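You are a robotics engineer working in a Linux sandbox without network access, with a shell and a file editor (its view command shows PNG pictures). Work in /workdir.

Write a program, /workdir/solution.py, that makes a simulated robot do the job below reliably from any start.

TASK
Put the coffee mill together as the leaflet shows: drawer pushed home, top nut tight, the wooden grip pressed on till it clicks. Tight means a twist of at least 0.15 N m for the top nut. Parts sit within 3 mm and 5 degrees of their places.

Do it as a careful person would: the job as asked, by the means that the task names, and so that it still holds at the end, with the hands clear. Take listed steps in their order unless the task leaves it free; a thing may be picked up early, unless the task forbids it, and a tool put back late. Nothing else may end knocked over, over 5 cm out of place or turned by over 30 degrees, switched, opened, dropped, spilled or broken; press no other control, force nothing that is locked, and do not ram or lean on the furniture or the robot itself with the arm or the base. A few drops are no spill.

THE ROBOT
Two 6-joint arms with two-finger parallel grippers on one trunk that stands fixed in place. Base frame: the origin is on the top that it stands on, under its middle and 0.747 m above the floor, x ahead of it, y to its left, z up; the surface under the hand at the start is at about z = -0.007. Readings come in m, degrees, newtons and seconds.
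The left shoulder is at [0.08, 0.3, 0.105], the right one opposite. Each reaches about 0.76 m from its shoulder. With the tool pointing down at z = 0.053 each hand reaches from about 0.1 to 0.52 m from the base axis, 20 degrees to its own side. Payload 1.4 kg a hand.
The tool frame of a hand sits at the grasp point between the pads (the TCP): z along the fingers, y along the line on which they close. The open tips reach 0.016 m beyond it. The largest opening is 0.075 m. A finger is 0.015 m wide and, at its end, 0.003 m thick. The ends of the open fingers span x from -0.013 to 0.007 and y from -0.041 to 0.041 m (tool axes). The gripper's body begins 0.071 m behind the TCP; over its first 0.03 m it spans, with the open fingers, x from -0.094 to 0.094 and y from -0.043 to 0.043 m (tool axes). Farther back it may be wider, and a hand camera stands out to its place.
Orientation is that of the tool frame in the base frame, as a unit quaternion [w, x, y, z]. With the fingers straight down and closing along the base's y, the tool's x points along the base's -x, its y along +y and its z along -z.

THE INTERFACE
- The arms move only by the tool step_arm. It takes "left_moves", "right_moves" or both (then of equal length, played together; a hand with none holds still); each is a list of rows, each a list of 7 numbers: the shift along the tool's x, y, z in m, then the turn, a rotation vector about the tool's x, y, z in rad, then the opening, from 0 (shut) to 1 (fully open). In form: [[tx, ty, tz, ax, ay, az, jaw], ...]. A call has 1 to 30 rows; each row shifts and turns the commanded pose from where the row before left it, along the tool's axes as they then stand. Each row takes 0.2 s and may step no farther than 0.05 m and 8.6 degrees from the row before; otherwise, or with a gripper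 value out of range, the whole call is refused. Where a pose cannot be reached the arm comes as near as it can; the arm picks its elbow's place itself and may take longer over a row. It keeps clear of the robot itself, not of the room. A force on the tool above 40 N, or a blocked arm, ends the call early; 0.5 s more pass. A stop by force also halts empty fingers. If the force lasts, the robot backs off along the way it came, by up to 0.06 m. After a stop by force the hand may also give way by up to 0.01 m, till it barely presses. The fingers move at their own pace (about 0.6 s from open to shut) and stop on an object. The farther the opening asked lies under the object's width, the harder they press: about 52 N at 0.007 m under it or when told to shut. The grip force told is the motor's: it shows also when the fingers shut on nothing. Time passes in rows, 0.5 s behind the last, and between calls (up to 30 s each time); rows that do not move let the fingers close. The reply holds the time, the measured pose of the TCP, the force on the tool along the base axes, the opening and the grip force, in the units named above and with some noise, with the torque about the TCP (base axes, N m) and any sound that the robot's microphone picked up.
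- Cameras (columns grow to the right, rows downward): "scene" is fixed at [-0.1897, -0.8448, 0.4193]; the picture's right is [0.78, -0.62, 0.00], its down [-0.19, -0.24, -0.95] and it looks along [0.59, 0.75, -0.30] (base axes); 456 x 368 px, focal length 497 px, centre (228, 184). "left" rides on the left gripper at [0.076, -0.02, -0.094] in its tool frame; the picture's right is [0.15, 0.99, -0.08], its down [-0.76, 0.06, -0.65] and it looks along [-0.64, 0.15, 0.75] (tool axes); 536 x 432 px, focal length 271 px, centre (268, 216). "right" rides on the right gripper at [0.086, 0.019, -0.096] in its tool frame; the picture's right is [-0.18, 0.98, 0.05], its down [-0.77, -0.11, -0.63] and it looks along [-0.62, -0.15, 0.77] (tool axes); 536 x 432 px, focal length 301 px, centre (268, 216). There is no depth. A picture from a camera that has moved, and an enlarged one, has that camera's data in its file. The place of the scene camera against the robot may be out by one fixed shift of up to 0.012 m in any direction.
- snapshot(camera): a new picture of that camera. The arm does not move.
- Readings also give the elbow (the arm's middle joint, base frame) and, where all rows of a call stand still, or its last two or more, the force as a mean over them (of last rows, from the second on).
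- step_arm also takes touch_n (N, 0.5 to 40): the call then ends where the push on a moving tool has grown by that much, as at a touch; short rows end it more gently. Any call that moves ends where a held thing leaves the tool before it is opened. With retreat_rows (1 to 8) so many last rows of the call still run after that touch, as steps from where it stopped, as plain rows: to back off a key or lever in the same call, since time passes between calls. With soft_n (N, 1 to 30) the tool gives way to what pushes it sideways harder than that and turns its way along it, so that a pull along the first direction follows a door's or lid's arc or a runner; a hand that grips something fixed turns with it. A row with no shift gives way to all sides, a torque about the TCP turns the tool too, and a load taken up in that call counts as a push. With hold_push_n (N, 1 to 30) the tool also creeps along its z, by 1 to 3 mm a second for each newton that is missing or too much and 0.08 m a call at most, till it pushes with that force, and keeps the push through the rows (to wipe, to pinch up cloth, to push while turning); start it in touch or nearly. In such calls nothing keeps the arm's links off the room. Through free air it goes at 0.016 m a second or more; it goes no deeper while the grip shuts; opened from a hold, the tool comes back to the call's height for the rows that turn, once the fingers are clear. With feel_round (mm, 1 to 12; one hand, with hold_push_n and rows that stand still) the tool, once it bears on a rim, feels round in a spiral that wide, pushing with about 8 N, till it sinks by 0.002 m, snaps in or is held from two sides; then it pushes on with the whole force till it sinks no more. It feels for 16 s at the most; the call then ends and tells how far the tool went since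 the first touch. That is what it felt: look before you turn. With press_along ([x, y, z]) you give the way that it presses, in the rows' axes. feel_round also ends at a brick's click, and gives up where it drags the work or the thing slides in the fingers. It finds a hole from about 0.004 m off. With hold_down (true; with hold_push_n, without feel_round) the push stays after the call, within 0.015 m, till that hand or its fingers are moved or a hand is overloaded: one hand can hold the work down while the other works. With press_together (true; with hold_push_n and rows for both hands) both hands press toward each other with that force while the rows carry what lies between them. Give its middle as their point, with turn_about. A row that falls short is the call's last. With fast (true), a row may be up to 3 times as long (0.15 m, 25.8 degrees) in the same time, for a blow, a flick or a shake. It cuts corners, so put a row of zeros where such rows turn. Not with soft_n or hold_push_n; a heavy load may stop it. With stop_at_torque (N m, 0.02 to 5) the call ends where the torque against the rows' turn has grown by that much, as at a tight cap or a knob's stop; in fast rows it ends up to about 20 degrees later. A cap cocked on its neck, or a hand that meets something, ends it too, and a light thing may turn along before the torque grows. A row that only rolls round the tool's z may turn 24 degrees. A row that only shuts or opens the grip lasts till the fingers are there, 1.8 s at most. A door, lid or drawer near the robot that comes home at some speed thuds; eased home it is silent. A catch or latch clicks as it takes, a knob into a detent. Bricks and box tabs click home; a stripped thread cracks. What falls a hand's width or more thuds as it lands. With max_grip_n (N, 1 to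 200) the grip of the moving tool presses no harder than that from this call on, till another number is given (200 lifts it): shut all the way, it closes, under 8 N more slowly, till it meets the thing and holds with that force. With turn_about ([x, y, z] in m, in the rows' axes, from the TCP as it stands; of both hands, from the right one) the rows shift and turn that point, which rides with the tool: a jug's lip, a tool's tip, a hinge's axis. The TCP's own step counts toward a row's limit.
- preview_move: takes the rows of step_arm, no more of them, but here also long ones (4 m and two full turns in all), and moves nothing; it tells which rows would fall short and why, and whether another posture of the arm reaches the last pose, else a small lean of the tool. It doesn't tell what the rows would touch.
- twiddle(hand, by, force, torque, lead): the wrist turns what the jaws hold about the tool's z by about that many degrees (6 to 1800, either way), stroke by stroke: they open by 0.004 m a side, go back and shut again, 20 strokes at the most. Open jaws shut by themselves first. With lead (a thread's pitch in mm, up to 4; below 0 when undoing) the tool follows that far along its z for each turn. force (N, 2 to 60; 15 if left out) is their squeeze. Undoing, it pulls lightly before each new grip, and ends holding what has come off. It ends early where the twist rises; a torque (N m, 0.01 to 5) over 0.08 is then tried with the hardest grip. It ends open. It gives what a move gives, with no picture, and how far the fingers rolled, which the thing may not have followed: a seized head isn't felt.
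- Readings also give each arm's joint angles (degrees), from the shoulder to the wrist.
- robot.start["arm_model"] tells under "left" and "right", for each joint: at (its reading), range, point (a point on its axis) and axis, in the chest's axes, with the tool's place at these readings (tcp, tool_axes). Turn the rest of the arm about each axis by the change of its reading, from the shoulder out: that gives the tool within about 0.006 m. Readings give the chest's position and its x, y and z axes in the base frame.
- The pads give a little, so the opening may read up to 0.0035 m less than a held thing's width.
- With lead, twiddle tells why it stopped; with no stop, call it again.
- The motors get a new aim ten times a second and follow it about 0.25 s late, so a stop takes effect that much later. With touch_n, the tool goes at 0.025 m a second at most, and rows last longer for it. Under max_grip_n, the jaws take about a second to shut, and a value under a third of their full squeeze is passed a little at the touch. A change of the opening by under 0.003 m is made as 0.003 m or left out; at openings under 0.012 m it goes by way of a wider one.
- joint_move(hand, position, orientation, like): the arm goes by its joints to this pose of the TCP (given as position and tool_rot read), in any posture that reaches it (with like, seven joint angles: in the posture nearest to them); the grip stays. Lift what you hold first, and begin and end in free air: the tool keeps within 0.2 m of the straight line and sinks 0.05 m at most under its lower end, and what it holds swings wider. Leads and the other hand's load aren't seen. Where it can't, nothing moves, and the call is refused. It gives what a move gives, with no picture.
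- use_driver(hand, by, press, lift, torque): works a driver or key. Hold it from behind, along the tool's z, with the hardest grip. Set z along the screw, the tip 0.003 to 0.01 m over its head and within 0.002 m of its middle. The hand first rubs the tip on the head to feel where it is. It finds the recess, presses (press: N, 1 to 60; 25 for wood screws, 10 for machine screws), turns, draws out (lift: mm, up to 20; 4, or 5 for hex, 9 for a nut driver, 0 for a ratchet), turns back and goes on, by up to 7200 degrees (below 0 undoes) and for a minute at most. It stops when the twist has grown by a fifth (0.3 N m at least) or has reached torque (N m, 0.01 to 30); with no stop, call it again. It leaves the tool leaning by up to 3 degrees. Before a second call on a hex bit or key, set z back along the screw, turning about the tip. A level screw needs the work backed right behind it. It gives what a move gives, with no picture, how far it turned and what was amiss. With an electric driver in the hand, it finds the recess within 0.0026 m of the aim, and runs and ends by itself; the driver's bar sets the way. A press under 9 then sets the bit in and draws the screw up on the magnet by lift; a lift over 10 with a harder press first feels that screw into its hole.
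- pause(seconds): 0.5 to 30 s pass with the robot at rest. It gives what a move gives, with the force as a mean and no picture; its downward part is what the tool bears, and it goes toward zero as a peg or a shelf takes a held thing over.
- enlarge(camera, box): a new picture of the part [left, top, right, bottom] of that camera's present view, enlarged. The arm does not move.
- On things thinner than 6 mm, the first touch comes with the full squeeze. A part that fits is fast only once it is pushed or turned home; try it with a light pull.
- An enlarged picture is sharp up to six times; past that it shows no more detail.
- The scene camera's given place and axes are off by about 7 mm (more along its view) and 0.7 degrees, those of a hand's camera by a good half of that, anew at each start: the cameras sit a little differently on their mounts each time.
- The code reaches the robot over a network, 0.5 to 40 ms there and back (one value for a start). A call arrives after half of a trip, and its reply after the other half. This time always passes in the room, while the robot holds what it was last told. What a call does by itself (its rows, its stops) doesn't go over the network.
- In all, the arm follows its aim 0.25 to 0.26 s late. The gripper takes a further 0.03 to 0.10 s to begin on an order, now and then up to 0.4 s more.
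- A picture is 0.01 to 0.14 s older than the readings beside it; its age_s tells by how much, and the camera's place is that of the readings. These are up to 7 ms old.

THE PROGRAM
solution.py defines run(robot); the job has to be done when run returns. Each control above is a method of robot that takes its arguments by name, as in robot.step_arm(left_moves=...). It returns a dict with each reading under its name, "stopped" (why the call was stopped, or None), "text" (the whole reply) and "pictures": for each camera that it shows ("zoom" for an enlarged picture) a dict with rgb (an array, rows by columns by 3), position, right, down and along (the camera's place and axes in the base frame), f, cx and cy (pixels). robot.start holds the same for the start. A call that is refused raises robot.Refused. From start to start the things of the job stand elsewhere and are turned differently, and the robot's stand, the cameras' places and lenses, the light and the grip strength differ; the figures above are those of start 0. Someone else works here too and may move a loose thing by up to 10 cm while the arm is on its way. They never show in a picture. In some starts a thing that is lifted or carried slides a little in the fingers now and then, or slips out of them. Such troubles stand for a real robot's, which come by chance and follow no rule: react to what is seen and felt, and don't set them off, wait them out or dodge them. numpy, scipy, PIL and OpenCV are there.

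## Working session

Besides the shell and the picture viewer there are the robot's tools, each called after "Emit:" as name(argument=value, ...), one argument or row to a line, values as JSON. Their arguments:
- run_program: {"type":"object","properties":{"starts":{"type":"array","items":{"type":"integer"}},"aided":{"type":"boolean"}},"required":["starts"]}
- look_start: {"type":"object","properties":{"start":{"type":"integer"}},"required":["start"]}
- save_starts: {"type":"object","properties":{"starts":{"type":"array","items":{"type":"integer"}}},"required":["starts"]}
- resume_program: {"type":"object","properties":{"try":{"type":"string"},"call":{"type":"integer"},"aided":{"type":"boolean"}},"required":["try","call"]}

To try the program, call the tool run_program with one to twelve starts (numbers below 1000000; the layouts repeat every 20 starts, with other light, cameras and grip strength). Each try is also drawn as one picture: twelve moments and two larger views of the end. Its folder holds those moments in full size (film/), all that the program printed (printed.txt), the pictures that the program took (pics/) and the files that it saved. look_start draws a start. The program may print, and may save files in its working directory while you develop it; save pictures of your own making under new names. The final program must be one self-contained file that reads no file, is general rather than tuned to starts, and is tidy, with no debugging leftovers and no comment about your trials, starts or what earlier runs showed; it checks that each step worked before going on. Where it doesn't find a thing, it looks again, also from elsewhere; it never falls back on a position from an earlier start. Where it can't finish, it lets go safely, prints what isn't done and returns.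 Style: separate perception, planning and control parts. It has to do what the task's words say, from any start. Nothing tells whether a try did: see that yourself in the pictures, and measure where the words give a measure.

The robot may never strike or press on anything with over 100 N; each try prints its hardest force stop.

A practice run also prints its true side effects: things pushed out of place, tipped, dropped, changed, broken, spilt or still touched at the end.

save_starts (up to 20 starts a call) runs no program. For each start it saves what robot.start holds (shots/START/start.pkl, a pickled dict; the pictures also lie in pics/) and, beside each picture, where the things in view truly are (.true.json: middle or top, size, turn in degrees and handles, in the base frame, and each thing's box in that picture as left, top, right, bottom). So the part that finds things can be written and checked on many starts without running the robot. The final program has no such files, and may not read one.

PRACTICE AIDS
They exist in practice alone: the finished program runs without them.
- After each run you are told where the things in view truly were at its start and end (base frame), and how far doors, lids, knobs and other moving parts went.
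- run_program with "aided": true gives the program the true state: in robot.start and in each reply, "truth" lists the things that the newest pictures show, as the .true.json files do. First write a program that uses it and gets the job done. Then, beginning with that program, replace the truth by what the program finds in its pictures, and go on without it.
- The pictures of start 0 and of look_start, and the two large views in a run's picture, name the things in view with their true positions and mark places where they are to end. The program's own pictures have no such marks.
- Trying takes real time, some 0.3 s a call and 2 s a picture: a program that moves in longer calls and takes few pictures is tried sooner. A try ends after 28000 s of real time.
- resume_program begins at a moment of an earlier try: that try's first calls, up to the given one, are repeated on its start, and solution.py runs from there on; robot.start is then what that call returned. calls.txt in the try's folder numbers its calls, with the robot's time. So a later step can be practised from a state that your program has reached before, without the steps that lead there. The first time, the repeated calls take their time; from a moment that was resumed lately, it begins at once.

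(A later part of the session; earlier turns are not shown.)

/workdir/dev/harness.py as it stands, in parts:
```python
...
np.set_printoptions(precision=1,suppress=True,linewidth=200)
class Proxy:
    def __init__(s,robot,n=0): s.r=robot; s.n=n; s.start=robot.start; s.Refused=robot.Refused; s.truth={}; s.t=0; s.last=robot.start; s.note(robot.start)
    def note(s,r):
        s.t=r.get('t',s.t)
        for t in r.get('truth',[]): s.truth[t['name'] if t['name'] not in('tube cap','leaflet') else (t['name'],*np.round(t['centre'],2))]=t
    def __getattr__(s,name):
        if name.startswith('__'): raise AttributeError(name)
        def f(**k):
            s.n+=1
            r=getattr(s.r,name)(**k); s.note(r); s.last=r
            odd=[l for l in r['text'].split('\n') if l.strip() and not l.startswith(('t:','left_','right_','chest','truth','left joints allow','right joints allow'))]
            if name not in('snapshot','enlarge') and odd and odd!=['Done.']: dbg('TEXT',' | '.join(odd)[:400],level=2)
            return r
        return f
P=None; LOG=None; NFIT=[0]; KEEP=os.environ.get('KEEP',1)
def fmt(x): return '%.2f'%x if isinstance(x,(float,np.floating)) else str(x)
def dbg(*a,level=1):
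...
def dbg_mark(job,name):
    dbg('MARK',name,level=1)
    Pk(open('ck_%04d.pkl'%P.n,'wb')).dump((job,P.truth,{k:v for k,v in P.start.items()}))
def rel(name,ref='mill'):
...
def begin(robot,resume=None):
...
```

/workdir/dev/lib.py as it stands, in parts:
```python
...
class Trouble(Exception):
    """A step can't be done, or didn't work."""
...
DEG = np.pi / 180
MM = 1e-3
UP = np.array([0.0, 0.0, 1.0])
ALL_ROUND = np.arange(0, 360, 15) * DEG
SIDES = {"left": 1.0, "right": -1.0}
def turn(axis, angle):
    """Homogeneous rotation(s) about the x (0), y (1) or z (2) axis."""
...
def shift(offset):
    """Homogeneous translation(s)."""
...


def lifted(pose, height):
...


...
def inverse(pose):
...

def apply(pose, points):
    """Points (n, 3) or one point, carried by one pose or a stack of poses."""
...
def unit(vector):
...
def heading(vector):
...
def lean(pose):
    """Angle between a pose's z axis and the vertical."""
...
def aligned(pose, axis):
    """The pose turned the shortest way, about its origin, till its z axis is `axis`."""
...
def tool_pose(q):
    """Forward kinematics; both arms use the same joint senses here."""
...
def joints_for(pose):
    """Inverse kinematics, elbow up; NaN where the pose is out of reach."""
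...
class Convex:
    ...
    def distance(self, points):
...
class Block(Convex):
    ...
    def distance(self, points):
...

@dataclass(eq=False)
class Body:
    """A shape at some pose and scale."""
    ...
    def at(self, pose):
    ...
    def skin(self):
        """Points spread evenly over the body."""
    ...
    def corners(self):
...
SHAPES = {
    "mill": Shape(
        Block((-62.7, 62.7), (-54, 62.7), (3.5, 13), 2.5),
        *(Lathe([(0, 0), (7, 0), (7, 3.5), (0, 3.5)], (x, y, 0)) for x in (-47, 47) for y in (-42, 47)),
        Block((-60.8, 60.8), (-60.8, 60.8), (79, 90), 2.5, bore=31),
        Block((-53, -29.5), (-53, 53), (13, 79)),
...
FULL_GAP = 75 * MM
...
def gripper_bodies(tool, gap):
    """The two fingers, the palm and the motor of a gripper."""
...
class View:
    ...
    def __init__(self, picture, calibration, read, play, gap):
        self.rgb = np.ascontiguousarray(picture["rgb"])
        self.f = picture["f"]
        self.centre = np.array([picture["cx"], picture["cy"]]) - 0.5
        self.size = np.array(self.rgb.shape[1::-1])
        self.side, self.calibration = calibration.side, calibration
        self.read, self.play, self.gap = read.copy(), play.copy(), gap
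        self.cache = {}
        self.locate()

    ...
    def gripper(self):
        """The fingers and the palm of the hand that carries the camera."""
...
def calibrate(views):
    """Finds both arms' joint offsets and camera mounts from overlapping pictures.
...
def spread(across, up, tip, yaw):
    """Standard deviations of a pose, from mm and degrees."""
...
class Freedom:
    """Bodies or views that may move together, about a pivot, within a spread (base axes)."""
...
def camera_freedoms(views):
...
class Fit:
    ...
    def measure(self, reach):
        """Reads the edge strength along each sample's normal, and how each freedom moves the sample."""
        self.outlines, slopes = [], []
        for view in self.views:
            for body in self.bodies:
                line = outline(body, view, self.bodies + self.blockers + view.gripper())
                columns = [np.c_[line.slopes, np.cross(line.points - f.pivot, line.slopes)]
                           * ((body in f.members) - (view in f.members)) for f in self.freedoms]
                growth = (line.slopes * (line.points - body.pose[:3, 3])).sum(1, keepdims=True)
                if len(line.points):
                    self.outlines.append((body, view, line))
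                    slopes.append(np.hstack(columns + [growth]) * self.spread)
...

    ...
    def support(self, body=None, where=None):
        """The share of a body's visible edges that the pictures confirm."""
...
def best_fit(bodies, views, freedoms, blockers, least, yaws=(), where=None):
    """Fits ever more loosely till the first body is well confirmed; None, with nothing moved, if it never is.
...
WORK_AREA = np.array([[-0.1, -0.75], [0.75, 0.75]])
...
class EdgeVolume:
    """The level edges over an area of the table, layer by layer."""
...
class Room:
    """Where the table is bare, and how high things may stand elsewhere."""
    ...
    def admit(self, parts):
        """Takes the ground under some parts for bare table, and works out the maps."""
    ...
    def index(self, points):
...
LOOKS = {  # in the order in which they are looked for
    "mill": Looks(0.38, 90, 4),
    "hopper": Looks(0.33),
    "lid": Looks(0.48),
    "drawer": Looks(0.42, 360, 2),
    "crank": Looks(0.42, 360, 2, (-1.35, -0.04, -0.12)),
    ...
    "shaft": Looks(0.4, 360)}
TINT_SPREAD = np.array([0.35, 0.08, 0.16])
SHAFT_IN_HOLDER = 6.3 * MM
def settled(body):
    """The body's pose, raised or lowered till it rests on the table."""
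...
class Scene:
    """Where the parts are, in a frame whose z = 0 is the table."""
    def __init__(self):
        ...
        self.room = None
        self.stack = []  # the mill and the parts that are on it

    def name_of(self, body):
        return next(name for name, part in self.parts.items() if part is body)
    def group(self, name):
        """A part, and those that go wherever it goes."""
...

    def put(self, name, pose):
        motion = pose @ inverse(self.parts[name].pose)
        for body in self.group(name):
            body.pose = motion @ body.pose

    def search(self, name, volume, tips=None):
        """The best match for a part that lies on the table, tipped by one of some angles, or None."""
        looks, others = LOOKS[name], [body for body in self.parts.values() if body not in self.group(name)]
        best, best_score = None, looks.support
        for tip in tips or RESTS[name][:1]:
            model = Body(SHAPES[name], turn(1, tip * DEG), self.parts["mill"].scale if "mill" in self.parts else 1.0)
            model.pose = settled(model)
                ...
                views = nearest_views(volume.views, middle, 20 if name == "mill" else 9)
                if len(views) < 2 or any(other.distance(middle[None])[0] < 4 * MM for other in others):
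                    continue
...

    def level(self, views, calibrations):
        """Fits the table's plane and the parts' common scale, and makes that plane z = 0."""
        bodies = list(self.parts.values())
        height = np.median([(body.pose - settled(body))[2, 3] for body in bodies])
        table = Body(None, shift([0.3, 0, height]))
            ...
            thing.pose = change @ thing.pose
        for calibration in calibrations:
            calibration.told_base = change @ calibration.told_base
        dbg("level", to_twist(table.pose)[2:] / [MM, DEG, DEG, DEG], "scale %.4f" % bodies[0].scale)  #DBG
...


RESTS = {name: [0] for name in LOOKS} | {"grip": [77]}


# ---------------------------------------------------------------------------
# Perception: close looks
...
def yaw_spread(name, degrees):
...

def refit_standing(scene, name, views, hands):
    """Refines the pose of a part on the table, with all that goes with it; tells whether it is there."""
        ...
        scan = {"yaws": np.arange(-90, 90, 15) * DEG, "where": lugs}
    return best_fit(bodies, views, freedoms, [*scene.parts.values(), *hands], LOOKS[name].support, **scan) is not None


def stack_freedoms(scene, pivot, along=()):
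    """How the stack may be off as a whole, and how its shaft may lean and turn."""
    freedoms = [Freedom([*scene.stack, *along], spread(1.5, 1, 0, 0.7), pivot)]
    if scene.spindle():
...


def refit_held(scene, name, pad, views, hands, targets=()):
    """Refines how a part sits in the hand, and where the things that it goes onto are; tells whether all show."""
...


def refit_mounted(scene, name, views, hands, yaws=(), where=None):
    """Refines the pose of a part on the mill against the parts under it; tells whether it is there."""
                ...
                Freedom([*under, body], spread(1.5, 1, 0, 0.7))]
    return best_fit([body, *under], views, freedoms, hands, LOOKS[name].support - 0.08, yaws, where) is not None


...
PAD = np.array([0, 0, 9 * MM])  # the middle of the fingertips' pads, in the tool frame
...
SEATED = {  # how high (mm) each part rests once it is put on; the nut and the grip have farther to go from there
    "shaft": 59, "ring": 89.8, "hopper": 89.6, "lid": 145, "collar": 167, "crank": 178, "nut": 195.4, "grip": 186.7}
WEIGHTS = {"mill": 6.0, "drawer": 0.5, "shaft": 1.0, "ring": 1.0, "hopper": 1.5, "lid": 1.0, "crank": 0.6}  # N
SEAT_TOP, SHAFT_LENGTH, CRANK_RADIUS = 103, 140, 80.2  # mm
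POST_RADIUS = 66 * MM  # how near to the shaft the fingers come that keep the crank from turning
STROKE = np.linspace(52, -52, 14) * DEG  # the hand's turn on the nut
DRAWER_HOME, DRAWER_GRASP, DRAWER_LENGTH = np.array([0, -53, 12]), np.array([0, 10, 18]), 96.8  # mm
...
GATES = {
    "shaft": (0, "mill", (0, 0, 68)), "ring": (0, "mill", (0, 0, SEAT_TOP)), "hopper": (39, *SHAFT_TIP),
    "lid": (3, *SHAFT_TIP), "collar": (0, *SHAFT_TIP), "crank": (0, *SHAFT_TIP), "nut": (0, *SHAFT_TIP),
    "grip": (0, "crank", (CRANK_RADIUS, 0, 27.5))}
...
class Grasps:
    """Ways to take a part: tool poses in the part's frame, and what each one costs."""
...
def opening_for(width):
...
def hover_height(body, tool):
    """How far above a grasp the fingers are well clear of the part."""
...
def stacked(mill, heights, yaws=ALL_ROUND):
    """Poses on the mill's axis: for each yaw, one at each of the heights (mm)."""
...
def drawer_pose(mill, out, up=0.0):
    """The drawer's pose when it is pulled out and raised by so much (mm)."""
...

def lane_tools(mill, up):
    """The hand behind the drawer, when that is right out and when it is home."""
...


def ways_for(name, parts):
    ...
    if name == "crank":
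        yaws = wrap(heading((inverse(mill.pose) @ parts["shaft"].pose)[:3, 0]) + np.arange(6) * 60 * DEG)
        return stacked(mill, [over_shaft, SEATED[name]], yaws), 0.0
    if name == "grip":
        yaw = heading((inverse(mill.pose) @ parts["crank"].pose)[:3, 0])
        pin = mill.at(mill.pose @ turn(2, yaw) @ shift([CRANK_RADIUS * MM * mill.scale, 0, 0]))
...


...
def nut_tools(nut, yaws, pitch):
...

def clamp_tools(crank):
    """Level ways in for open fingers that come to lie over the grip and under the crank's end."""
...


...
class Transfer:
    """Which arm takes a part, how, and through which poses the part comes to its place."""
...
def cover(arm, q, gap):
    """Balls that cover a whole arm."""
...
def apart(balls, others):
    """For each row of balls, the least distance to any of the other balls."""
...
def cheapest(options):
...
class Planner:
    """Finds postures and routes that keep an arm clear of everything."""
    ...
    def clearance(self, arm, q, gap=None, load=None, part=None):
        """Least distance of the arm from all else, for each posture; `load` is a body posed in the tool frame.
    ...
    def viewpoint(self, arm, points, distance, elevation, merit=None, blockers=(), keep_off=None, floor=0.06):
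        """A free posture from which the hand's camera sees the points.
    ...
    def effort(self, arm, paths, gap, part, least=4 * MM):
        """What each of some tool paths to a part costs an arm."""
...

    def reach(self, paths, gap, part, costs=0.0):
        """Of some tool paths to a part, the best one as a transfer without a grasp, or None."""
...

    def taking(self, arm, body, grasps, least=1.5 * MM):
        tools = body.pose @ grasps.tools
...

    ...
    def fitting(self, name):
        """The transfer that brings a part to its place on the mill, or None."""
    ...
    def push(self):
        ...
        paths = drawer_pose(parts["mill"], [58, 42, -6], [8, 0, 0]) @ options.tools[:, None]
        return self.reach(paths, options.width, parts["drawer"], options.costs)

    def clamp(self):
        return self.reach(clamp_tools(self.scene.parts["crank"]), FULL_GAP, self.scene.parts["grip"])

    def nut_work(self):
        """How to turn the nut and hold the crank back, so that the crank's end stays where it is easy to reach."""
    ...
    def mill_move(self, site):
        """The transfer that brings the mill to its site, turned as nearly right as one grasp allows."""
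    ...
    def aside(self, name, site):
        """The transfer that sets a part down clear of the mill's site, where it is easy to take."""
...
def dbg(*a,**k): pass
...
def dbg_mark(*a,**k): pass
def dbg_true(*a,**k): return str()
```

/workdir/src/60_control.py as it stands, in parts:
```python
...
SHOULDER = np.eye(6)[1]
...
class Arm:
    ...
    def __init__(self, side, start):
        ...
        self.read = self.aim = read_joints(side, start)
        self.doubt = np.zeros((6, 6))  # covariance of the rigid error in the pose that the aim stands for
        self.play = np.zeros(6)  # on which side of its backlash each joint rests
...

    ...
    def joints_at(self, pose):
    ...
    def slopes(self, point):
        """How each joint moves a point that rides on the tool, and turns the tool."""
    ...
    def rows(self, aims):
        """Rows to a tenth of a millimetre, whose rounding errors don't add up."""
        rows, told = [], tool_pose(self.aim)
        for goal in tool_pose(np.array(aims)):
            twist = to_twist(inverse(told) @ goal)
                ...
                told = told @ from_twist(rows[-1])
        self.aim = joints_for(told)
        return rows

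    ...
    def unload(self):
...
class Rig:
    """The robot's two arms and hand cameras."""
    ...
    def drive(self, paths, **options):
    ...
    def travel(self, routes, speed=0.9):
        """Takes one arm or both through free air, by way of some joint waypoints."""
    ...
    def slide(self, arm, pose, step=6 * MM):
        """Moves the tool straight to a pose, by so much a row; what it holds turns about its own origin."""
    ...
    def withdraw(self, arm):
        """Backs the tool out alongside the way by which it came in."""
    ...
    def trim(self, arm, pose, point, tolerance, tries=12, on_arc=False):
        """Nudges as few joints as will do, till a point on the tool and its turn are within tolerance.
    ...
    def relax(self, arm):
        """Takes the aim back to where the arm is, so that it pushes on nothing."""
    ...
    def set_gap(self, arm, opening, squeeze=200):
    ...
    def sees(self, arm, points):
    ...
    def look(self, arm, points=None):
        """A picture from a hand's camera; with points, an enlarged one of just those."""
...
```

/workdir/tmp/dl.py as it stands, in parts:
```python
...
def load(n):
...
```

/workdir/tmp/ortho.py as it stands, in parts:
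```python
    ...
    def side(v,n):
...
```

```bash
cd /workdir && python3 - <<'EOF'
p='src/60_control.py'; s=open(p).read()
s=s.replace("rows, told = [], tool_pose(self.aim)\n","rows, told = [], tool_pose(self.aim) @ self.rounding\n")
s=s.replace("        self.aim = joints_for(told)\n","        self.aim, self.rounding = aims[-1], inverse(goal) @ told\n")
s=s.replace('''        self.doubt = np.zeros((6, 6))''','''        self.rounding = np.eye(4)  # from the aim to the pose that the rows add up to
        self.doubt = np.zeros((6, 6))''')
open(p,'w').write(s)

p='src/40_scene.py'; s=open(p).read()
s=s.replace('''

RESTS = {name: [0] for name in LOOKS} | {"grip": [77]}
''','')
s=s.replace('''TINT_SPREAD =''','''RESTS = {name: [0] for name in LOOKS} | {"grip": [77, 0], "shaft": [95]}  # how far (degrees) each may lie tipped
TINT_SPREAD =''')
s=s.replace('''        self.stack = []  # the mill and the parts that are on it
''','''        self.stack = []  # the mill and the parts that are on it
        self.lost = set()  # the names of the parts that aren't where they were last seen
''')
s=s.replace('''    def put(self, name, pose):
        motion = pose @ inverse(self.parts[name].pose)
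        for body in self.group(name):
            body.pose = motion @ body.pose
''','''    def put(self, name, found):
        """Takes note of where a part has been found."""
        motion = found.pose @ inverse(self.parts.setdefault(name, found).pose)
        for body in self.group(name)[:1 if name == "shaft" else None]:
            body.pose = motion @ body.pose
        self.lost.discard(name)
        if name == "mill" and not self.stack:
            self.stack.append(found)
        if name == "holder" and "shaft" not in self.parts:
            self.put("shaft", Body(SHAPES["shaft"], lifted(found.pose, SHAFT_IN_HOLDER), found.scale))

    def lose(self, name):
        self.lost.add(name)
        if self.parts[name] in self.stack[1:]:
            self.stack.remove(self.parts[name])
        return Trouble(f"the {name} isn't where it was")
''')
s=s.replace('''        bodies = list(self.parts.values())
        height =''','''        bodies = [body for name, body in self.parts.items() if name != "shaft"]
        height =''')
s=s.replace('''        for calibration in calibrations:
''','''        if "shaft" in self.parts:
            holder, shaft = self.parts["holder"], self.parts["shaft"]
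            shaft.pose, shaft.scale = lifted(holder.pose, SHAFT_IN_HOLDER), holder.scale
        for calibration in calibrations:
''')
s=s.replace("any(other.distance(middle[None])[0] < 4 * MM for other in others)","any(other.distance(model.at(pose).skin()).min() < -1.5 * MM\n                                         or norm(other.middle() - middle) < 12 * MM for other in others)")
open(p,'w').write(s)

p='src/42_tracking.py'; s=open(p).read()
old=s[s.index("def refit_held"):s.index("def refit_mounted")]
new='''def refit_held(scene, name, pad, views, hands, over_mill):
    """Refines how a part sits in the hand and, over the mill, where that is; tells whether all of it shows."""
    held, under = scene.parts[name], scene.stack if over_mill else []
    freedoms = [Freedom([held], spread(1.2, 1.2, 2, yaw_spread(name, 2)), pad), *camera_freedoms(views[1:])]
    if over_mill:
        freedoms += stack_freedoms(scene, pad)
    fit = best_fit([held, *under], views, freedoms, hands, LOOKS[name].support - 0.05)
    return fit is not None and fit.support() > 0.3


'''
s=s.replace(old,new).replace("def stack_freedoms(scene, pivot, along=()):","def stack_freedoms(scene, pivot):").replace("[*scene.stack, *along]","scene.stack")
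open(p,'w').write(s)

p='src/48_grasps.py'; s=open(p).read()
s=s.replace('''def lane_tools(''','''def place_for(name, parts, yaw):
    """The pose in which a part rests on the mill, turned by a yaw against it."""
    pose = stacked(parts["mill"], [SEATED[name]], np.array([yaw]))[0, 0]
    if name == "grip":
        pose[:2, 3] = parts["crank"].point((CRANK_RADIUS, 0, 8))[:2]
    return pose


def gate_for(name, parts, yaw):
    """The pose in which a part comes to the narrow place that it has to pass."""
    mouth, target, point = GATES[name]
    pose = parts["mill"].pose @ turn(2, yaw)
    pose[:3, 3] = parts[target].point(point)
    return pose @ shift([0, 0, -mouth * MM * parts[name].scale])


def yaw_on(mill, pose):
    return heading((inverse(mill.pose) @ pose)[..., :3, 0])


def misplacement(name, parts):
    """How far a part is beside its place and above it, and how far it leans."""
    pose = inverse(place_for(name, parts, 0)) @ parts[name].pose
    return norm(pose[:2, 3]), pose[2, 3], lean(pose)


def in_place(name, parts):
    """Whether a part rests where it should. The crank droops, and the nut may rock, till the nut is down."""
    beside, above, tilt = misplacement(name, parts)
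    return beside < 3 * MM and abs(above) < (3 if name == "crank" else 2) * MM and tilt < (9 if name in ("crank", "nut") else 4.5) * DEG


def lane_tools(''')
s=s.replace('''heading((inverse(mill.pose) @ parts["shaft"].pose)[:3, 0])''','''yaw_on(mill, parts["shaft"].pose)''').replace('''heading((inverse(mill.pose) @ parts["crank"].pose)[:3, 0])''','''yaw_on(mill, parts["crank"].pose)''')
open(p,'w').write(s)
EOF
mv src/70_job.py tmp/old_job.py
cat > src/64_handling.py <<'EOF'
# ---------------------------------------------------------------------------
# Control: looking for parts, taking them and letting them go
# ---------------------------------------------------------------------------

SURVEY = np.array([
    [0, 0, 80, 75, 0, 0], [40, -25, 100, 80, 15, 80], [35, -25, 110, 80, -50, 100], [5, -10, 105, 75, -40, 105],
    [5, -30, 115, 75, -60, 100], [-50, -20, 65, 80, -30, 105], [-65, -20, 110, 75, -60, 75], [-25, -10, 95, 45, 0, 0],
    [60, -15, 95, 75, 10, -65], [50, -20, 75, 80, -5, -105], [45, -35, 110, 75, -5, -110], [55, -30, 105, 80, 20, -90],
    [40, -10, 95, 75, 40, -95], [50, 15, 70, 75, 45, -105], [40, -5, 45, 75, 60, -105], [-5, 10, 75, 80, 50, -100],
    [-5, -15, 90, 80, 60, -100], [-20, -35, 110, 75, 50, -100], [-25, -25, 100, 80, 15, -105],
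    [15, -35, 120, 80, 30, -105], [50, -35, 125, 65, 60, -90], [45, 0, 100, 40, 50, -100]]) * DEG
PARKED = np.array([5, -25, 90, 78, 0, 0]) * DEG


def mirrored(arm, q):
    """The left arm's joint angles, or their mirror image for the right arm."""
    sign = SIDES[arm.side]
    return q * [sign, 1, 1, 1, sign, sign]


class Handler:
    """Moves the arms about the scene, and keeps the scene up to date."""

    def __init__(self, robot):
        self.rig, self.scene = Rig(robot), Scene()
        self.arms, self.parts = self.rig.arms, self.scene.parts
        self.planner = Planner(self.scene, self.arms)

    # Getting about

    def go(self, arm, q, opening=None):
        """Takes an arm to a posture; the other one makes way if it has to."""
        self.rig.withdraw(arm)
        other = self.planner.other(arm)
        if opening is not None:
            arm.opening = opening
        if apart(cover(arm, q, arm.opening), cover(other, other.q, other.gap)) < 8 * MM:
            self.park(other)
        try:
            route = self.planner.route(arm, q)
        except Trouble:
            self.park(other)
            route = self.planner.route(arm, q, 8 * MM)
        self.rig.travel({arm: route})

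    def park(self, arm):
        self.rig.withdraw(arm)
        self.rig.travel({arm: self.planner.route(arm, mirrored(arm, PARKED))})

    def enter(self, arm, way, opening=None):
        """Takes an arm to the beginning of a way in, which it will also leave by."""
        self.go(arm, arm.joints_at(way[0]), opening)
        arm.way = way

    def watch(self, arm, tools, points, elevation=25 * DEG):
        """Takes the other arm clear of this arm's way through some tool poses, to see the points from another side."""
        helper, q = self.planner.other(arm), arm.joints_at(tools)
        swept = cover(arm, np.vstack([np.linspace(q[0], q[1], 6), q[2:]]), FULL_GAP)
        own = unit((tools[-1] @ arm.calibration.mount)[:3, 3] - tools[-1, :3, 3])
        blockers = [*self.scene.stack, *gripper_bodies(tools[-1], 0.03)]
        self.go(helper, self.planner.viewpoint(helper, points, 0.27, elevation, lambda ways: -4 * (ways @ own) ** 2,
                                               blockers, swept), 0)

    # Looking

    def survey(self):
        """Looks the table over with both hands' cameras, calibrates the arms, and finds the parts and all else."""
        rig, scene = self.rig, self.scene
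        views = [rig.look(arm) for arm in self.arms]
        rig.travel({arm: [arm.joints_at(lifted(arm.tool, 0.035) @ turn(1, -4 * DEG))] for arm in self.arms})
        for count, q in enumerate(SURVEY):
            for arm in self.arms:
                arm.opening = FULL_GAP * (count < 2)
            rig.travel({arm: [mirrored(arm, q)] for arm in self.arms})
            views += [rig.look(arm) for arm in self.arms]
        points = calibrate(views)
        scene.lost = set(LOOKS)
        scene.search_lost(EdgeVolume(views, WORK_AREA))
        if len(scene.parts) < 3:
            raise Trouble("the mill's parts aren't on the table")
        points = apply(scene.level(views, [arm.calibration for arm in self.arms]), points)
        scene.room = Room(views, points, list(self.parts.values()))

    def find_lost(self):
        """Looks for the lost parts: first around where they were, then all over the table."""
        scene, free = self.scene, [arm for arm in self.arms if arm.load is None]
        for arm in self.arms:
            self.park(arm)
        for name in [name for name in LOOKS if name in scene.lost and name in self.parts]:
            spot, views = self.parts[name].middle() * [1, 1, 0.3], []
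            for arm in free:
                for way in apply(turn(2, heading(arm.shoulder - spot) + np.array([-1.4, 0, 1.4])), [1, 0, 0]):
                    self.go(arm, self.planner.viewpoint(arm, [spot], 0.33, 55 * DEG, lambda ways: 5 * ways @ way, floor=0.16), 0)
                    views.append(self.rig.look(arm))
                self.park(arm)
            if not refit_fallen(scene, name, views):
                scene.search_lost(EdgeVolume(views, spot[:2] + [[-0.2], [0.2]]), 0.1)
        if scene.lost:
            views = []
            for arm in free:
                postures = mirrored(arm, SURVEY)
                for q in postures[self.planner.clearance(arm, postures, 0) > 25 * MM]:
                    self.go(arm, q, 0)
                    views.append(self.rig.look(arm))
                self.park(arm)
            scene.search_lost(EdgeVolume(views, WORK_AREA))
        if scene.lost:
            raise Trouble("can't find the " + " and the ".join(sorted(scene.lost)))
        scene.room.admit(self.parts.values())

    def views(self, arm, points):
        """Close pictures of some points from this arm's camera, and from the other one if it sees them."""
        other = self.planner.other(arm)
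        views = [self.rig.look(a, points) for a in (arm, other) if a is arm or self.rig.sees(a, points)]
        for view, onlooker in zip(views, (other, arm)):
            view.others = gripper_bodies(onlooker.tool, onlooker.gap)
        return views

    def confirm(self, arm, name):
        """Checks that a part on the table is still where it was, and refines its pose."""
        body = self.parts[name]
        before = body.skin()
        if not refit_standing(self.scene, name, self.views(arm, np.vstack([b.corners() for b in self.scene.group(name)]))):
            raise self.scene.lose(name)
        if norm(body.skin() - before, axis=1).max() > 8 * MM:
            raise Trouble(f"the {name} has shifted")

    def sight(self, arm, focus=()):
        """Refines how the held part sits in the hand and, with points to focus on there, where the mill is."""
        name = self.scene.name_of(arm.load)
        views = self.views(arm, np.vstack([arm.load.corners(), *focus]))
        seen = refit_held(self.scene, name, apply(arm.tool, PAD), views, len(focus) > 0)
        arm.hold = inverse(arm.tool) @ arm.load.pose
        if not seen:
            raise Trouble(f"the {name} doesn't show in the hand as it should")

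    # Taking and letting go

    def take(self, name, transfer):
        rig, arm, body = self.rig, transfer.arm, self.parts[name]
        dbg("take", name, arm.side, transfer.cost, arm.joints_at(np.concatenate([[body.pose], transfer.stations[[0, -1]]]) @ transfer.grasp).ravel() / DEG)  #DBG
        tool = body.pose @ transfer.grasp
        height = hover_height(body, tool)
        self.enter(arm, lifted(tool, np.array([height, 0])), opening_for(transfer.width))
        self.confirm(arm, name)
        tool = lifted(body.pose @ transfer.grasp, height - 5 * MM)
        rig.trim(arm, tool, apply(tool, PAD), spread(2, 4, 2, 2))
        rig.slide(arm, lifted(body.pose @ transfer.grasp, 3 * MM))
        self.confirm(arm, name)
        self.close_on(arm, name, body.pose @ transfer.grasp, transfer.width)
        arm.weight = WEIGHTS.get(name, 0.0)
        rig.withdraw(arm)
        self.sight(arm)

    def close_on(self, arm, name, tool, width):
        pad = apply(tool, PAD)
        self.rig.trim(arm, tool, pad, spread(1.2, 1.2, 1, 1))
        self.rig.set_gap(arm, 0)
        dbg("gap", arm.gap / MM, width / MM)  #DBG
        if not max(width - 4.5 * MM, 1 * MM) < arm.gap < width + 3 * MM:
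            raise Trouble(f"the fingers missed the {name}")
        arm.load, arm.hold = self.parts[name], inverse(arm.tool) @ self.parts[name].pose
        arm.hold[1, 3] -= apply(inverse(arm.tool), pad)[1]

    def fetch(self, name, transfer, focus, elevation=25 * DEG):
        """Brings a part to the first station of its transfer, while the other camera watches some points."""
        arm, body = transfer.arm, self.parts[name]
        self.watch(arm, np.concatenate([[body.pose], transfer.stations]) @ transfer.grasp, focus, elevation)
        if self.rig.sees(self.planner.other(arm), self.parts["mill"].corners()) and arm.load is not self.parts["mill"]:
            self.confirm(self.planner.other(arm), "mill")
        if arm.load is None:
            self.take(name, transfer)
        self.enter(arm, transfer.stations @ inverse(arm.hold))

    def bring(self, arm, pose, point, tolerance, on_arc=False):
        """Trims the held part to a pose; the tolerance holds at a point (mm) of the part."""
        return self.rig.trim(arm, pose @ inverse(arm.hold), arm.load.at(pose).point(point), tolerance, on_arc=on_arc)

    def release(self, arm):
        arm.weight = 0.0
        self.rig.relax(arm)
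        arm.unload()
        self.rig.set_gap(arm, opening_for(arm.gap - 4 * MM))

    def carry(self, name, transfer):
        """Moves a part to another place on the table."""
        arm, body, place = transfer.arm, self.parts[name], transfer.stations[-1]
        self.fetch(name, transfer, body.at(place).corners(), 40 * DEG)
        self.sight(arm)
        self.rig.slide(arm, lifted(place, 9 * MM) @ inverse(arm.hold))
        self.bring(arm, lifted(place, 7 * MM), (0, 0, 0), spread(3, 3, 1.5, 2))
        self.rig.slide(arm, lifted(place, -3 * MM) @ inverse(arm.hold), 3 * MM)
        self.release(arm)
        body.pose = settled(body.at(aligned(body.pose, place[:3, 2])))
        self.rig.withdraw(arm)
        self.confirm(arm, name)

    def recover(self):
        """Brings the arms back into free air after something went wrong, and notes what they have lost."""
        for arm in self.arms:
            self.rig.relax(arm)
            if arm.load is not None and arm.gap < 1 * MM:
                self.scene.lose(self.scene.name_of(arm.load))
                arm.unload()
            if arm.load is None and arm.gap > arm.opening + 2 * MM:
                self.release(arm)
            self.rig.withdraw(arm)
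EOF
cat > src/70_job.py <<'EOF'
# ---------------------------------------------------------------------------
# The job
# ---------------------------------------------------------------------------

ATTEMPTS = 7
EASY_ENOUGH = 4.0  # a transfer that costs more is worth setting the part down somewhere better first
YAW_SEARCH = {"ring": 4 * DEG, "crank": 12 * DEG}  # how far to turn a keyed part that doesn't drop in
SNUG, TIGHT = 0.07, 0.42  # N m beyond the wrist's friction
NUT_DROP = 0.27 * MM  # per stroke


class Assembly(Handler):
    """The leaflet's steps. Each one raises Trouble unless it has seen or felt that it worked."""

    def steps(self):
        mounting = {name: (f"put the {name} on", self.mount, name) for name in SEATED}
        return [("put the drawer in", self.insert_drawer), ("push the drawer home", self.push_drawer),
                *list(mounting.values())[:-1], ("tighten the nut", self.tighten_nut), mounting["grip"],
                ("press the grip till it clicks", self.press_grip), ("check that the drawer is home", self.push_drawer)]

    def attempt(self, title, step, *arguments):
        for count in range(ATTEMPTS):
            dbg_mark(self, title)  #DBG
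            try:
                if count:
                    self.recover()
                if self.scene.lost:
                    self.find_lost()
                return step(*arguments)
            except Trouble as trouble:
                print(f"To {title}: {trouble}.")
                dbg("TROUBLE", trouble)  #DBG
        raise Trouble(f"it didn't work in {ATTEMPTS} attempts")

    def finish(self):
        """Sets down whatever is held and takes both hands away."""
        with contextlib.suppress(Trouble):
            self.recover()
            for name in [self.scene.name_of(arm.load) for arm in self.arms if arm.load is not None]:
                self.carry(name, planned(self.planner.aside(name, self.parts["mill"].pose)))
        for arm in self.arms * 2:
            with contextlib.suppress(Trouble):
                self.park(arm)

    # Making room

    def make_room(self):
        """Brings the mill to where both arms can work on it, and moves the parts that are in the way there."""
        fixed = {"holder", "shaft"}
        for _ in range(10):
            site, in_way = self.planner.site(fixed)
            held = [self.scene.name_of(arm.load) for arm in self.arms if arm.load is not None]
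            name = [*held, *in_way, "mill"][0]
            if name != "mill":
                move = self.planner.aside(name, site)
                self.carry(name, move) if move else fixed.add(name)
            elif held or not np.allclose(site, self.parts["mill"].pose):
                self.carry(name, planned(self.planner.mill_move(site)))
            else:
                return

    def plan_fitting(self, name):
        """The transfer to a part's place; if that is awkward, the part is first set down where it is easier."""
        transfer = self.planner.fitting(name)
        if transfer is None or transfer.cost > EASY_ENOUGH and name != "shaft":
            move = self.planner.aside(name, self.parts["mill"].pose)
            if move and (transfer is None or move.cost < transfer.cost):
                self.carry(name, move)
                transfer = self.planner.fitting(name)
        return planned(transfer)

    # The drawer

    def drawer_out(self):
        return drawer_out(self.parts["mill"], self.parts["drawer"].pose)

    def front(self):
        return self.parts["mill"].point([(x, -56, z) for x in (-45, 0, 45) for z in (15, 60)])

    def insert_drawer(self):
        rig, mill, drawer = self.rig, self.parts["mill"], self.parts["drawer"]
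        if drawer in self.scene.stack:
            return
        if all(arm.load is not drawer for arm in self.arms):
            self.make_room()
        transfer = self.plan_fitting("drawer")
        arm, deepest = transfer.arm, drawer_out(mill, transfer.stations[-1])
        self.fetch("drawer", transfer, self.front())
        self.sight(arm, mill.corners())
        rig.slide(arm, drawer_pose(mill, 112, 3) @ inverse(arm.hold))
        for out, tolerance in ((108, spread(2, 2, 1.5, 1.5)), (101, spread(0.8, 0.6, 0.8, 0.8))):
            self.sight(arm, self.front())
            self.bring(arm, drawer_pose(mill, out, 1.6), (0, DRAWER_LENGTH, 16), tolerance)
        for out in (86, 60, deepest):
            rig.slide(arm, drawer_pose(mill, out, 1.2) @ inverse(arm.hold), 4 * MM)
            self.sight(arm, self.front())
            dbg("out", self.drawer_out(), out, dbg_true("drawer"))  #DBG
            if self.drawer_out() > out + 8:
                raise Trouble("the drawer is stuck")
        self.release(arm)
        self.scene.stack.append(drawer)

    def push_drawer(self):
        mill, drawer = self.parts["mill"], self.parts["drawer"]
        self.insert_drawer()
        for force in (1.5, 3, 5, None):
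            push = planned(self.planner.push())
            arm, helper = push.arm, self.planner.other(push.arm)
            self.rig.withdraw(arm)
            self.watch(arm, push.stations, self.front())
            self.inspect(helper, "drawer")
            dbg("out", self.drawer_out(), dbg_true("drawer"))  #DBG
            if self.drawer_out() < 1.2:
                return
            if force is None:
                raise Trouble("the drawer doesn't go home")
            self.enter(arm, push.stations, push.width)
            self.inspect(arm, "drawer")
            way = drawer_pose(mill, [self.drawer_out() + 8, 0, -2]) @ push.grasp
            self.rig.slide(arm, way[0])
            self.rig.trim(arm, way[0], way[0, :3, 3], spread(1.2, 2, 2, 2))
            self.rig.slide(arm, way[1], 3 * MM)
            arm.force = force * mill.pose[:3, 1]
            self.rig.slide(arm, way[2], 1 * MM)
            self.rig.relax(arm)
            drawer.pose = drawer_pose(mill, 0)

    # The parts on the shaft

    def inspect(self, arm, name, **scan):
        """Refines the pose of a part on the mill."""
        body = self.parts[name]
        if not refit_mounted(self.scene, name, self.views(arm, body.middle() + 1.3 * (body.corners() - body.middle())), **scan):
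            raise self.scene.lose(name)

    def mount(self, name):
        body, mill = self.parts[name], self.parts["mill"]
        if body in self.scene.stack:
            return
        if name == "crank":
            self.find_flats()
        transfer = self.plan_fitting(name)
        arm, yaw = transfer.arm, yaw_on(mill, transfer.stations[-1])
        self.fetch(name, transfer, self.around_gate(name))
        for station in transfer.stations[1:-1]:
            self.rig.slide(arm, station @ inverse(arm.hold))
        self.seat(arm, name, yaw)
        self.release(arm)
        self.inspect(arm, name)
        dbg("placed", name, np.array(misplacement(name, self.parts)) / [MM, MM, DEG], dbg_true(name))  #DBG
        if not in_place(name, self.parts):
            raise Trouble(f"the {name} doesn't sit right")
        self.scene.stack.append(body)

    def around_gate(self, name):
        top = self.parts["mill"].point((0, 0, SEAT_TOP + 15)) if GATES[name][1] == "mill" else self.parts[GATES[name][1]].point(GATES[name][2])
        reach = 0.04 if GATES[name][1] == "mill" else 0.02
        return top + np.array(list(itertools.product((-reach, reach), (-reach, reach), (-0.02, 0.005))))

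    def seat(self, arm, name, yaw):
        """Lowers the held part till it is seen to rest in its place."""
        for offset in (0, 0, 1, -1, 2, -2) if name in YAW_SEARCH else (0, 0, 0, 0):
            turned = yaw + offset * YAW_SEARCH.get(name, 0)
            if self.over_gate(name) > -2 * MM:
                self.thread(arm, name, turned)
            else:
                higher = lifted(place_for(name, self.parts, turned), misplacement(name, self.parts)[1] + 3 * MM)
                self.rig.slide(arm, higher @ inverse(arm.hold), 3 * MM)
                self.bring(arm, higher, (0, 0, GATES[name][0]), spread(0.6, 1.5, 0.8, 1.5))
            if self.over_gate(name) < -2 * MM:
                self.sink(arm, name, turned)
            self.sight(arm, self.around_gate(name))
            self.rig.relax(arm)
            dbg("seat", name, np.array(misplacement(name, self.parts)) / [MM, MM, DEG], dbg_true(name))  #DBG
            if misplacement(name, self.parts)[1] < (2.6 if name == "crank" else 1.6) * MM:
                return
        raise Trouble(f"the {name} doesn't go down")

    def over_gate(self, name):
        return (self.parts[name].pose - gate_for(name, self.parts, 0))[2, 3]

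    def thread(self, arm, name, yaw):
        """Lines the held part up just over its gate, and swings it through with the shoulder alone."""
        body, mouth = arm.load, (0, 0, GATES[name][0])
        for height in (42 * MM, 7 * MM) if name == "shaft" and self.over_gate(name) > 0.04 else (7 * MM,):
            self.sight(arm, self.around_gate(name))
            pose = lifted(gate_for(name, self.parts, yaw), height)
            if norm(pose[:3, 3] - body.pose[:3, 3]) > 6 * MM:
                self.rig.slide(arm, pose @ inverse(arm.hold))
            self.bring(arm, pose, mouth, spread(1.5, 2.5, 1, 1))
        self.sight(arm, self.around_gate(name))
        arc = arm.slopes(body.point(mouth))[:3, 1]
        self.bring(arm, shift(arc / arc[2] * 2.5 * MM) @ gate_for(name, self.parts, yaw), mouth, spread(0.45, 1.5, 0.8, 1), True)
        self.rig.drive({arm: np.linspace(arm.q, arm.q - SHOULDER * (self.over_gate(name) + 6 * MM) / arc[2], 5)[1:]})
        dbg("gate", (body.pose - gate_for(name, self.parts, yaw))[:3, 3] / MM, dbg_true(name))  #DBG

    def sink(self, arm, name, yaw):
        """Slides the held part down for as long as it goes, and leaves it lightly pressed."""
        place = place_for(name, self.parts, yaw)
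        while True:
            before = misplacement(name, self.parts)[1]
            height = max(before - 16 * MM, -5 * MM)
            self.rig.slide(arm, lifted(place, height) @ inverse(arm.hold), 3 * MM)
            dbg("down", (arm.load.pose - place)[:3, 3] / MM)  #DBG
            if height < -4 * MM or before - misplacement(name, self.parts)[1] < 9 * MM:
                return

    def find_flats(self):
        """Finds how the hexagon at the top of the shaft is turned."""
        points = self.parts["shaft"].point(list(itertools.product((-12, 12), (-12, 12), (112, 142))))
        free = [arm for arm in self.arms if arm.load is None]
        for arm in free:
            self.go(arm, self.planner.viewpoint(arm, points, 0.17, 30 * DEG), 0)
        if not refit_flats(self.scene, self.views(free[0], points)):
            raise self.scene.lose("mill")
        dbg("flats", yaw_on(self.parts["mill"], self.parts["shaft"].pose) / DEG % 60, dbg_true("shaft"))  #DBG

    # The nut and the grip

    def tighten_nut(self):
        """One hand stands in the crank's way; the other turns the nut, stroke by stroke, till its twist is high."""
        self.mount("nut")
        rig, nut, crank = self.rig, self.parts["nut"], self.parts["crank"]
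        work = planned(self.planner.nut_work())
        arm, helper = work.arm, self.planner.other(work.arm)
        rig.withdraw(arm)
        self.enter(helper, work.post, 0)
        rig.slide(helper, work.post[1])
        self.enter(arm, lifted(nut_tools(nut, work.yaw + STROKE[0], work.pitch), np.array([35 * MM, 0])), opening_for(23 * MM))
        self.inspect(arm, "nut")
        rig.slide(arm, nut_tools(nut, work.yaw + STROKE[0], work.pitch))
        twists = []
        while len(twists) < 4 or twists[-1] < np.median(twists) + SNUG or misplacement("nut", self.parts)[1] > -4.5 * MM:
            twists.append(self.stroke(work, 15))
            nut.pose = lifted(nut.pose, -NUT_DROP)
            if len(twists) % 4 == 0:
                self.inspect(arm, "crank", yaws=ALL_ROUND * (len(twists) == 4))
                self.inspect(arm, "nut")
            dbg("stroke", len(twists), twists[-1], np.array(misplacement("nut", self.parts)) / [MM, MM, DEG], dbg_true("nut"))  #DBG
            if len(twists) > 40:
                raise Trouble("the nut doesn't run down")
        for _ in range(8):
            if self.stroke(work, 200, np.median(twists)) > np.median(twists) + TIGHT:
                break
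        else:
            raise Trouble("the nut doesn't get tight")
        self.inspect(arm, "nut")
        rig.withdraw(arm)
        rig.withdraw(helper)
        self.inspect(helper, "crank")

    def stroke(self, work, squeeze, friction=None):
        """Grips the nut, turns it, lets go and turns back; returns the twist that was felt.

        With the wrist's friction known, it goes bit by bit and ends early when the nut is tight. Both hands then
        push with what the twist takes, so that the mill isn't shoved.
        """
        rig, arm, helper, nut = self.rig, work.arm, self.planner.other(work.arm), self.parts["nut"]
        tools = nut_tools(nut, work.yaw + STROKE, work.pitch)
        path = arm.joints_at(tools)
        rig.trim(arm, tools[0], apply(tools[0], PAD), spread(1.2, 1.2, 1.5, 3), tries=6)
        rig.set_gap(arm, 0, squeeze)
        if abs(arm.gap - 23 * MM * nut.scale) > 2.5 * MM:
            raise Trouble("the fingers missed the nut")
        if friction is None:
            rig.drive({arm: path[1:]})
        else:
            for k in range(1, len(path)):
                rig.drive({arm: np.vstack([np.linspace(path[k - 1], path[k], 4)[1:], path[[k, k]]]),
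                           helper: helper.joints_at(work.post[[1, 1]])})
                twist = rig.twist(arm) - friction
                dbg("hard", k, twist, rig.twist(helper), np.array(rig.reply[helper.side + "_ft_force"]))  #DBG
                if twist > TIGHT:
                    break
                helper.force = max(twist, 0) / POST_RADIUS * apply(turn(2, work.azimuth), [0, 1, 0])
                arm.force = -helper.force
            path = path[:k + 1]
        twist = rig.twist(arm)
        arm.force = helper.force = np.zeros(3)
        rig.drive({arm: np.array([arm.q] * 2), helper: np.array([helper.q] * 2)})
        rig.set_gap(arm, opening_for(23 * MM))
        rig.drive({arm: path[-2::-1]})
        return twist

    def press_grip(self):
        """Squeezes the grip and the crank's end together between the fingers, so that the mill bears nothing."""
        self.mount("grip")
        rig, clamp = self.rig, planned(self.planner.clamp())
        arm, crank = clamp.arm, self.parts["crank"]
        rig.withdraw(arm)
        self.watch(arm, clamp.stations, self.parts["grip"].corners())
        self.enter(arm, clamp.stations, FULL_GAP)
        self.inspect(arm, "grip")
        tool = crank.pose @ clamp.grasp
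        rig.slide(arm, tool)
        rig.trim(arm, tool, apply(tool, PAD), spread(1.2, 1.2, 2, 2))
        clicks = rig.clicks
        for squeeze in (10, 25, 45, 200):
            rig.set_gap(arm, 0, squeeze)
            dbg("squeeze", squeeze, arm.gap / MM / crank.scale, rig.clicks)  #DBG
            if rig.clicks > clicks:
                break
        home = rig.clicks > clicks or 41.5 * MM < arm.gap / crank.scale < 43 * MM
        rig.set_gap(arm, FULL_GAP)
        rig.withdraw(arm)
        self.inspect(arm, "grip")
        if not home or not in_place("grip", self.parts):
            raise Trouble("the grip didn't click home")


def planned(plan):
    if plan is None:
        raise Trouble("neither arm can get at it")
    return plan


def run(robot):
    job = Assembly(robot)
    to_do = job.steps()
    try:
        job.survey()
        while to_do:
            job.attempt(*to_do[0])
            del to_do[0]
    except (Trouble, robot.Refused) as trouble:
        print(f"Giving up: {trouble}.")
    if job.scene.room is not None:
        job.finish()
    print("Not done: " + "; ".join(step[0] for step in to_do) + "." if to_do else "The mill is put together.")
EOF
python3 - <<'EOF'
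p='/workdir/src/40_scene.py'; s=open(p).read()
s=s.replace('''    def search(self, name, volume, tips=None):
        """The best match for a part that lies on the table, tipped by one of some angles, or None."""''','''    def search_lost(self, volume, margin=0.0):
        """Looks for the lost parts on the table; a match has to be better than usual by the margin."""
        for name in LOOKS:
            if name in self.lost and (found := self.search(name, volume, margin)):
                self.put(name, found)

    def search(self, name, volume, margin):
        """The best match for a part that lies on the table, or None."""''')
s=s.replace('''None, looks.support
        for tip in tips or RESTS[name][:1]:
''','''None, looks.support + margin
        for tip in RESTS[name]:
            if best_score > looks.support + 0.18:
                break
''')
s=s.replace('''        self.lost.add(name)
''','''        self.lost.add(self.name_of(self.group(name)[-1]) if name == "shaft" else name)
''')
open(p,'w').write(s)

p='/workdir/src/30_calibration.py'; s=open(p).read()
s=s.replace('''        self.cache = {}
''','''        self.others = []  # bodies of the other hand that may be in the picture
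        self.cache = {}
''')
open(p,'w').write(s)
p='/workdir/src/32_fit.py'; s=open(p).read()
s=s.replace("self.blockers + view.gripper())","self.blockers + view.gripper() + view.others)")
open(p,'w').write(s)

p='/workdir/src/42_tracking.py'; s=open(p).read()
s=s.replace("views, hands, ","views, ").replace("views, hands)","views)").replace("[*scene.parts.values(), *hands]","scene.parts.values()").replace("freedoms, hands, ","freedoms, (), ")
s+='''

def refit_flats(scene, views):
    """Finds how the shaft is turned; tells whether it is there."""
    shaft = scene.parts["shaft"]
    return refit_mounted(scene, "shaft", views) and best_fit(
        [shaft], views, [Freedom([shaft], spread(0.15, 0.15, 0, 3))], scene.stack, 0.3, np.arange(0, 60, 6) * DEG, flats)


def refit_fallen(scene, name, views):
    """Looks for a lost part where it was, or right under there; tells whether it is found."""
    return False
'''
open(p,'w').write(s)

p='/workdir/src/50_planning.py'; s=open(p).read()
old=s[s.index("    def reach(self"):s.index("    def taking(self")]
new='''    def reach(self, paths, grasps, part):
        """Of some tool paths to a part, one for each of the grasps, the best as a transfer of the bare tool, or None."""
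        totals = {arm: grasps.costs + self.effort(arm, paths, grasps.width, part) for arm in self.arms}
        return cheapest(Transfer(arm, grasps.tools[total.argmin()], grasps.width, paths[total.argmin()], total.min())
                        for arm, total in totals.items() if np.isfinite(total.min()))

'''
s=s.replace(old,new)
s=s.replace('''return self.reach(paths, options.width, parts["drawer"], options.costs)''','''return self.reach(paths, options, parts["drawer"])''')
s=s.replace('''        return self.reach(clamp_tools(self.scene.parts["crank"]), FULL_GAP, self.scene.parts["grip"])
''','''        options, parts = clamps(self.scene.parts["crank"]), self.scene.parts
        paths = parts["crank"].pose @ options.tools[:, None] @ lifted(np.eye(4), np.array([-40 * MM, 0]))
        return self.reach(paths, options, parts["grip"])
''')
open(p,'w').write(s)
p='/workdir/src/48_grasps.py'; s=open(p).read()
old=s[s.index("def clamp_tools"):s.index("@dataclass\nclass Transfer")]
new='''def clamps(crank):
    """Level tool poses, in the crank's frame, in which the open fingers lie over the grip and under the crank's end."""
    yaw, roll = (a.ravel() for a in np.meshgrid(ALL_ROUND, [np.pi / 2, -np.pi / 2]))
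    middle = np.array([CRANK_RADIUS, 0, 21.7]) * MM * crank.scale
    return Grasps(shift(middle) @ turn(2, yaw) @ turn(1, np.pi / 2) @ turn(2, roll) @ shift(-PAD), 0 * yaw, FULL_GAP)


'''
s=s.replace(old,new)
open(p,'w').write(s)
EOF
cat > dev/t.py <<'EOF'
import harness as H, lib, traceback, time
from lib import *
from harness import dbg,dbg_mark,rel
def start(robot,resume=None): return H.begin(robot,resume)
def full(robot,resume=None,until=None,attempts=None):
    P,job=H.begin(robot,resume); t0=time.time()
    if attempts: lib.ATTEMPTS=attempts
    try:
        if job is None: job=Assembly(P); job.survey(); job.title=job.steps()[0][0]
        steps=job.steps(); k=[s[0] for s in steps].index(job.title)
        if resume and job.count: job.recover()
        for s in steps[k:]:
            if until and until in s[0]: job.title=s[0]; dbg_mark(job,s[0]); return
            job.attempt(*s)
        job.finish(); print('DONE')
    except Trouble as e: print('GAVE UP',job.title,e)
    except Exception: print(traceback.format_exc()[-900:])
    finally: print(P.n,'calls %.0fs'%(time.time()-t0))
EOF
python3 - <<'EOF'
p='/workdir/dev/harness.py'; s=open(p).read()
s=s.replace("    dbg('MARK',name,level=1)\n","    dbg('MARK',name,level=1); job.count=getattr(job,'count',-1)+1 if job.title==name else 0; job.title=name\n")
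s=s.replace("""        for t in r.get('truth',[]): s.truth""","""        for t in r.get('truth',[]):
            o=s.truth.get(t['name'])
            if o and LOG and t['name'] in aid.NAMES.values() and o['foot_top_z'][0]<.012 and t['foot_top_z'][0]<.012 and norm(np.subtract(t['centre'],o['centre']))>.012: dbg('MOVED',t['name'],o['centre'],t['centre'],o['yaw'],t['yaw'])
            s.truth""")
s=s.replace("P=None; LOG=None;","").replace("class Proxy:","P=None; LOG=None\nclass Proxy:").replace("\n NFIT","\nNFIT")
open(p,'w').write(s)
EOF
python3 build.py; cat > solution.py <<'EOF'
import sys; sys.path.insert(0,'/workdir/dev')
from t import *
def run(robot): full(robot,attempts=3)
EOF
./py -c "import t"
```

```text
(no output)
```

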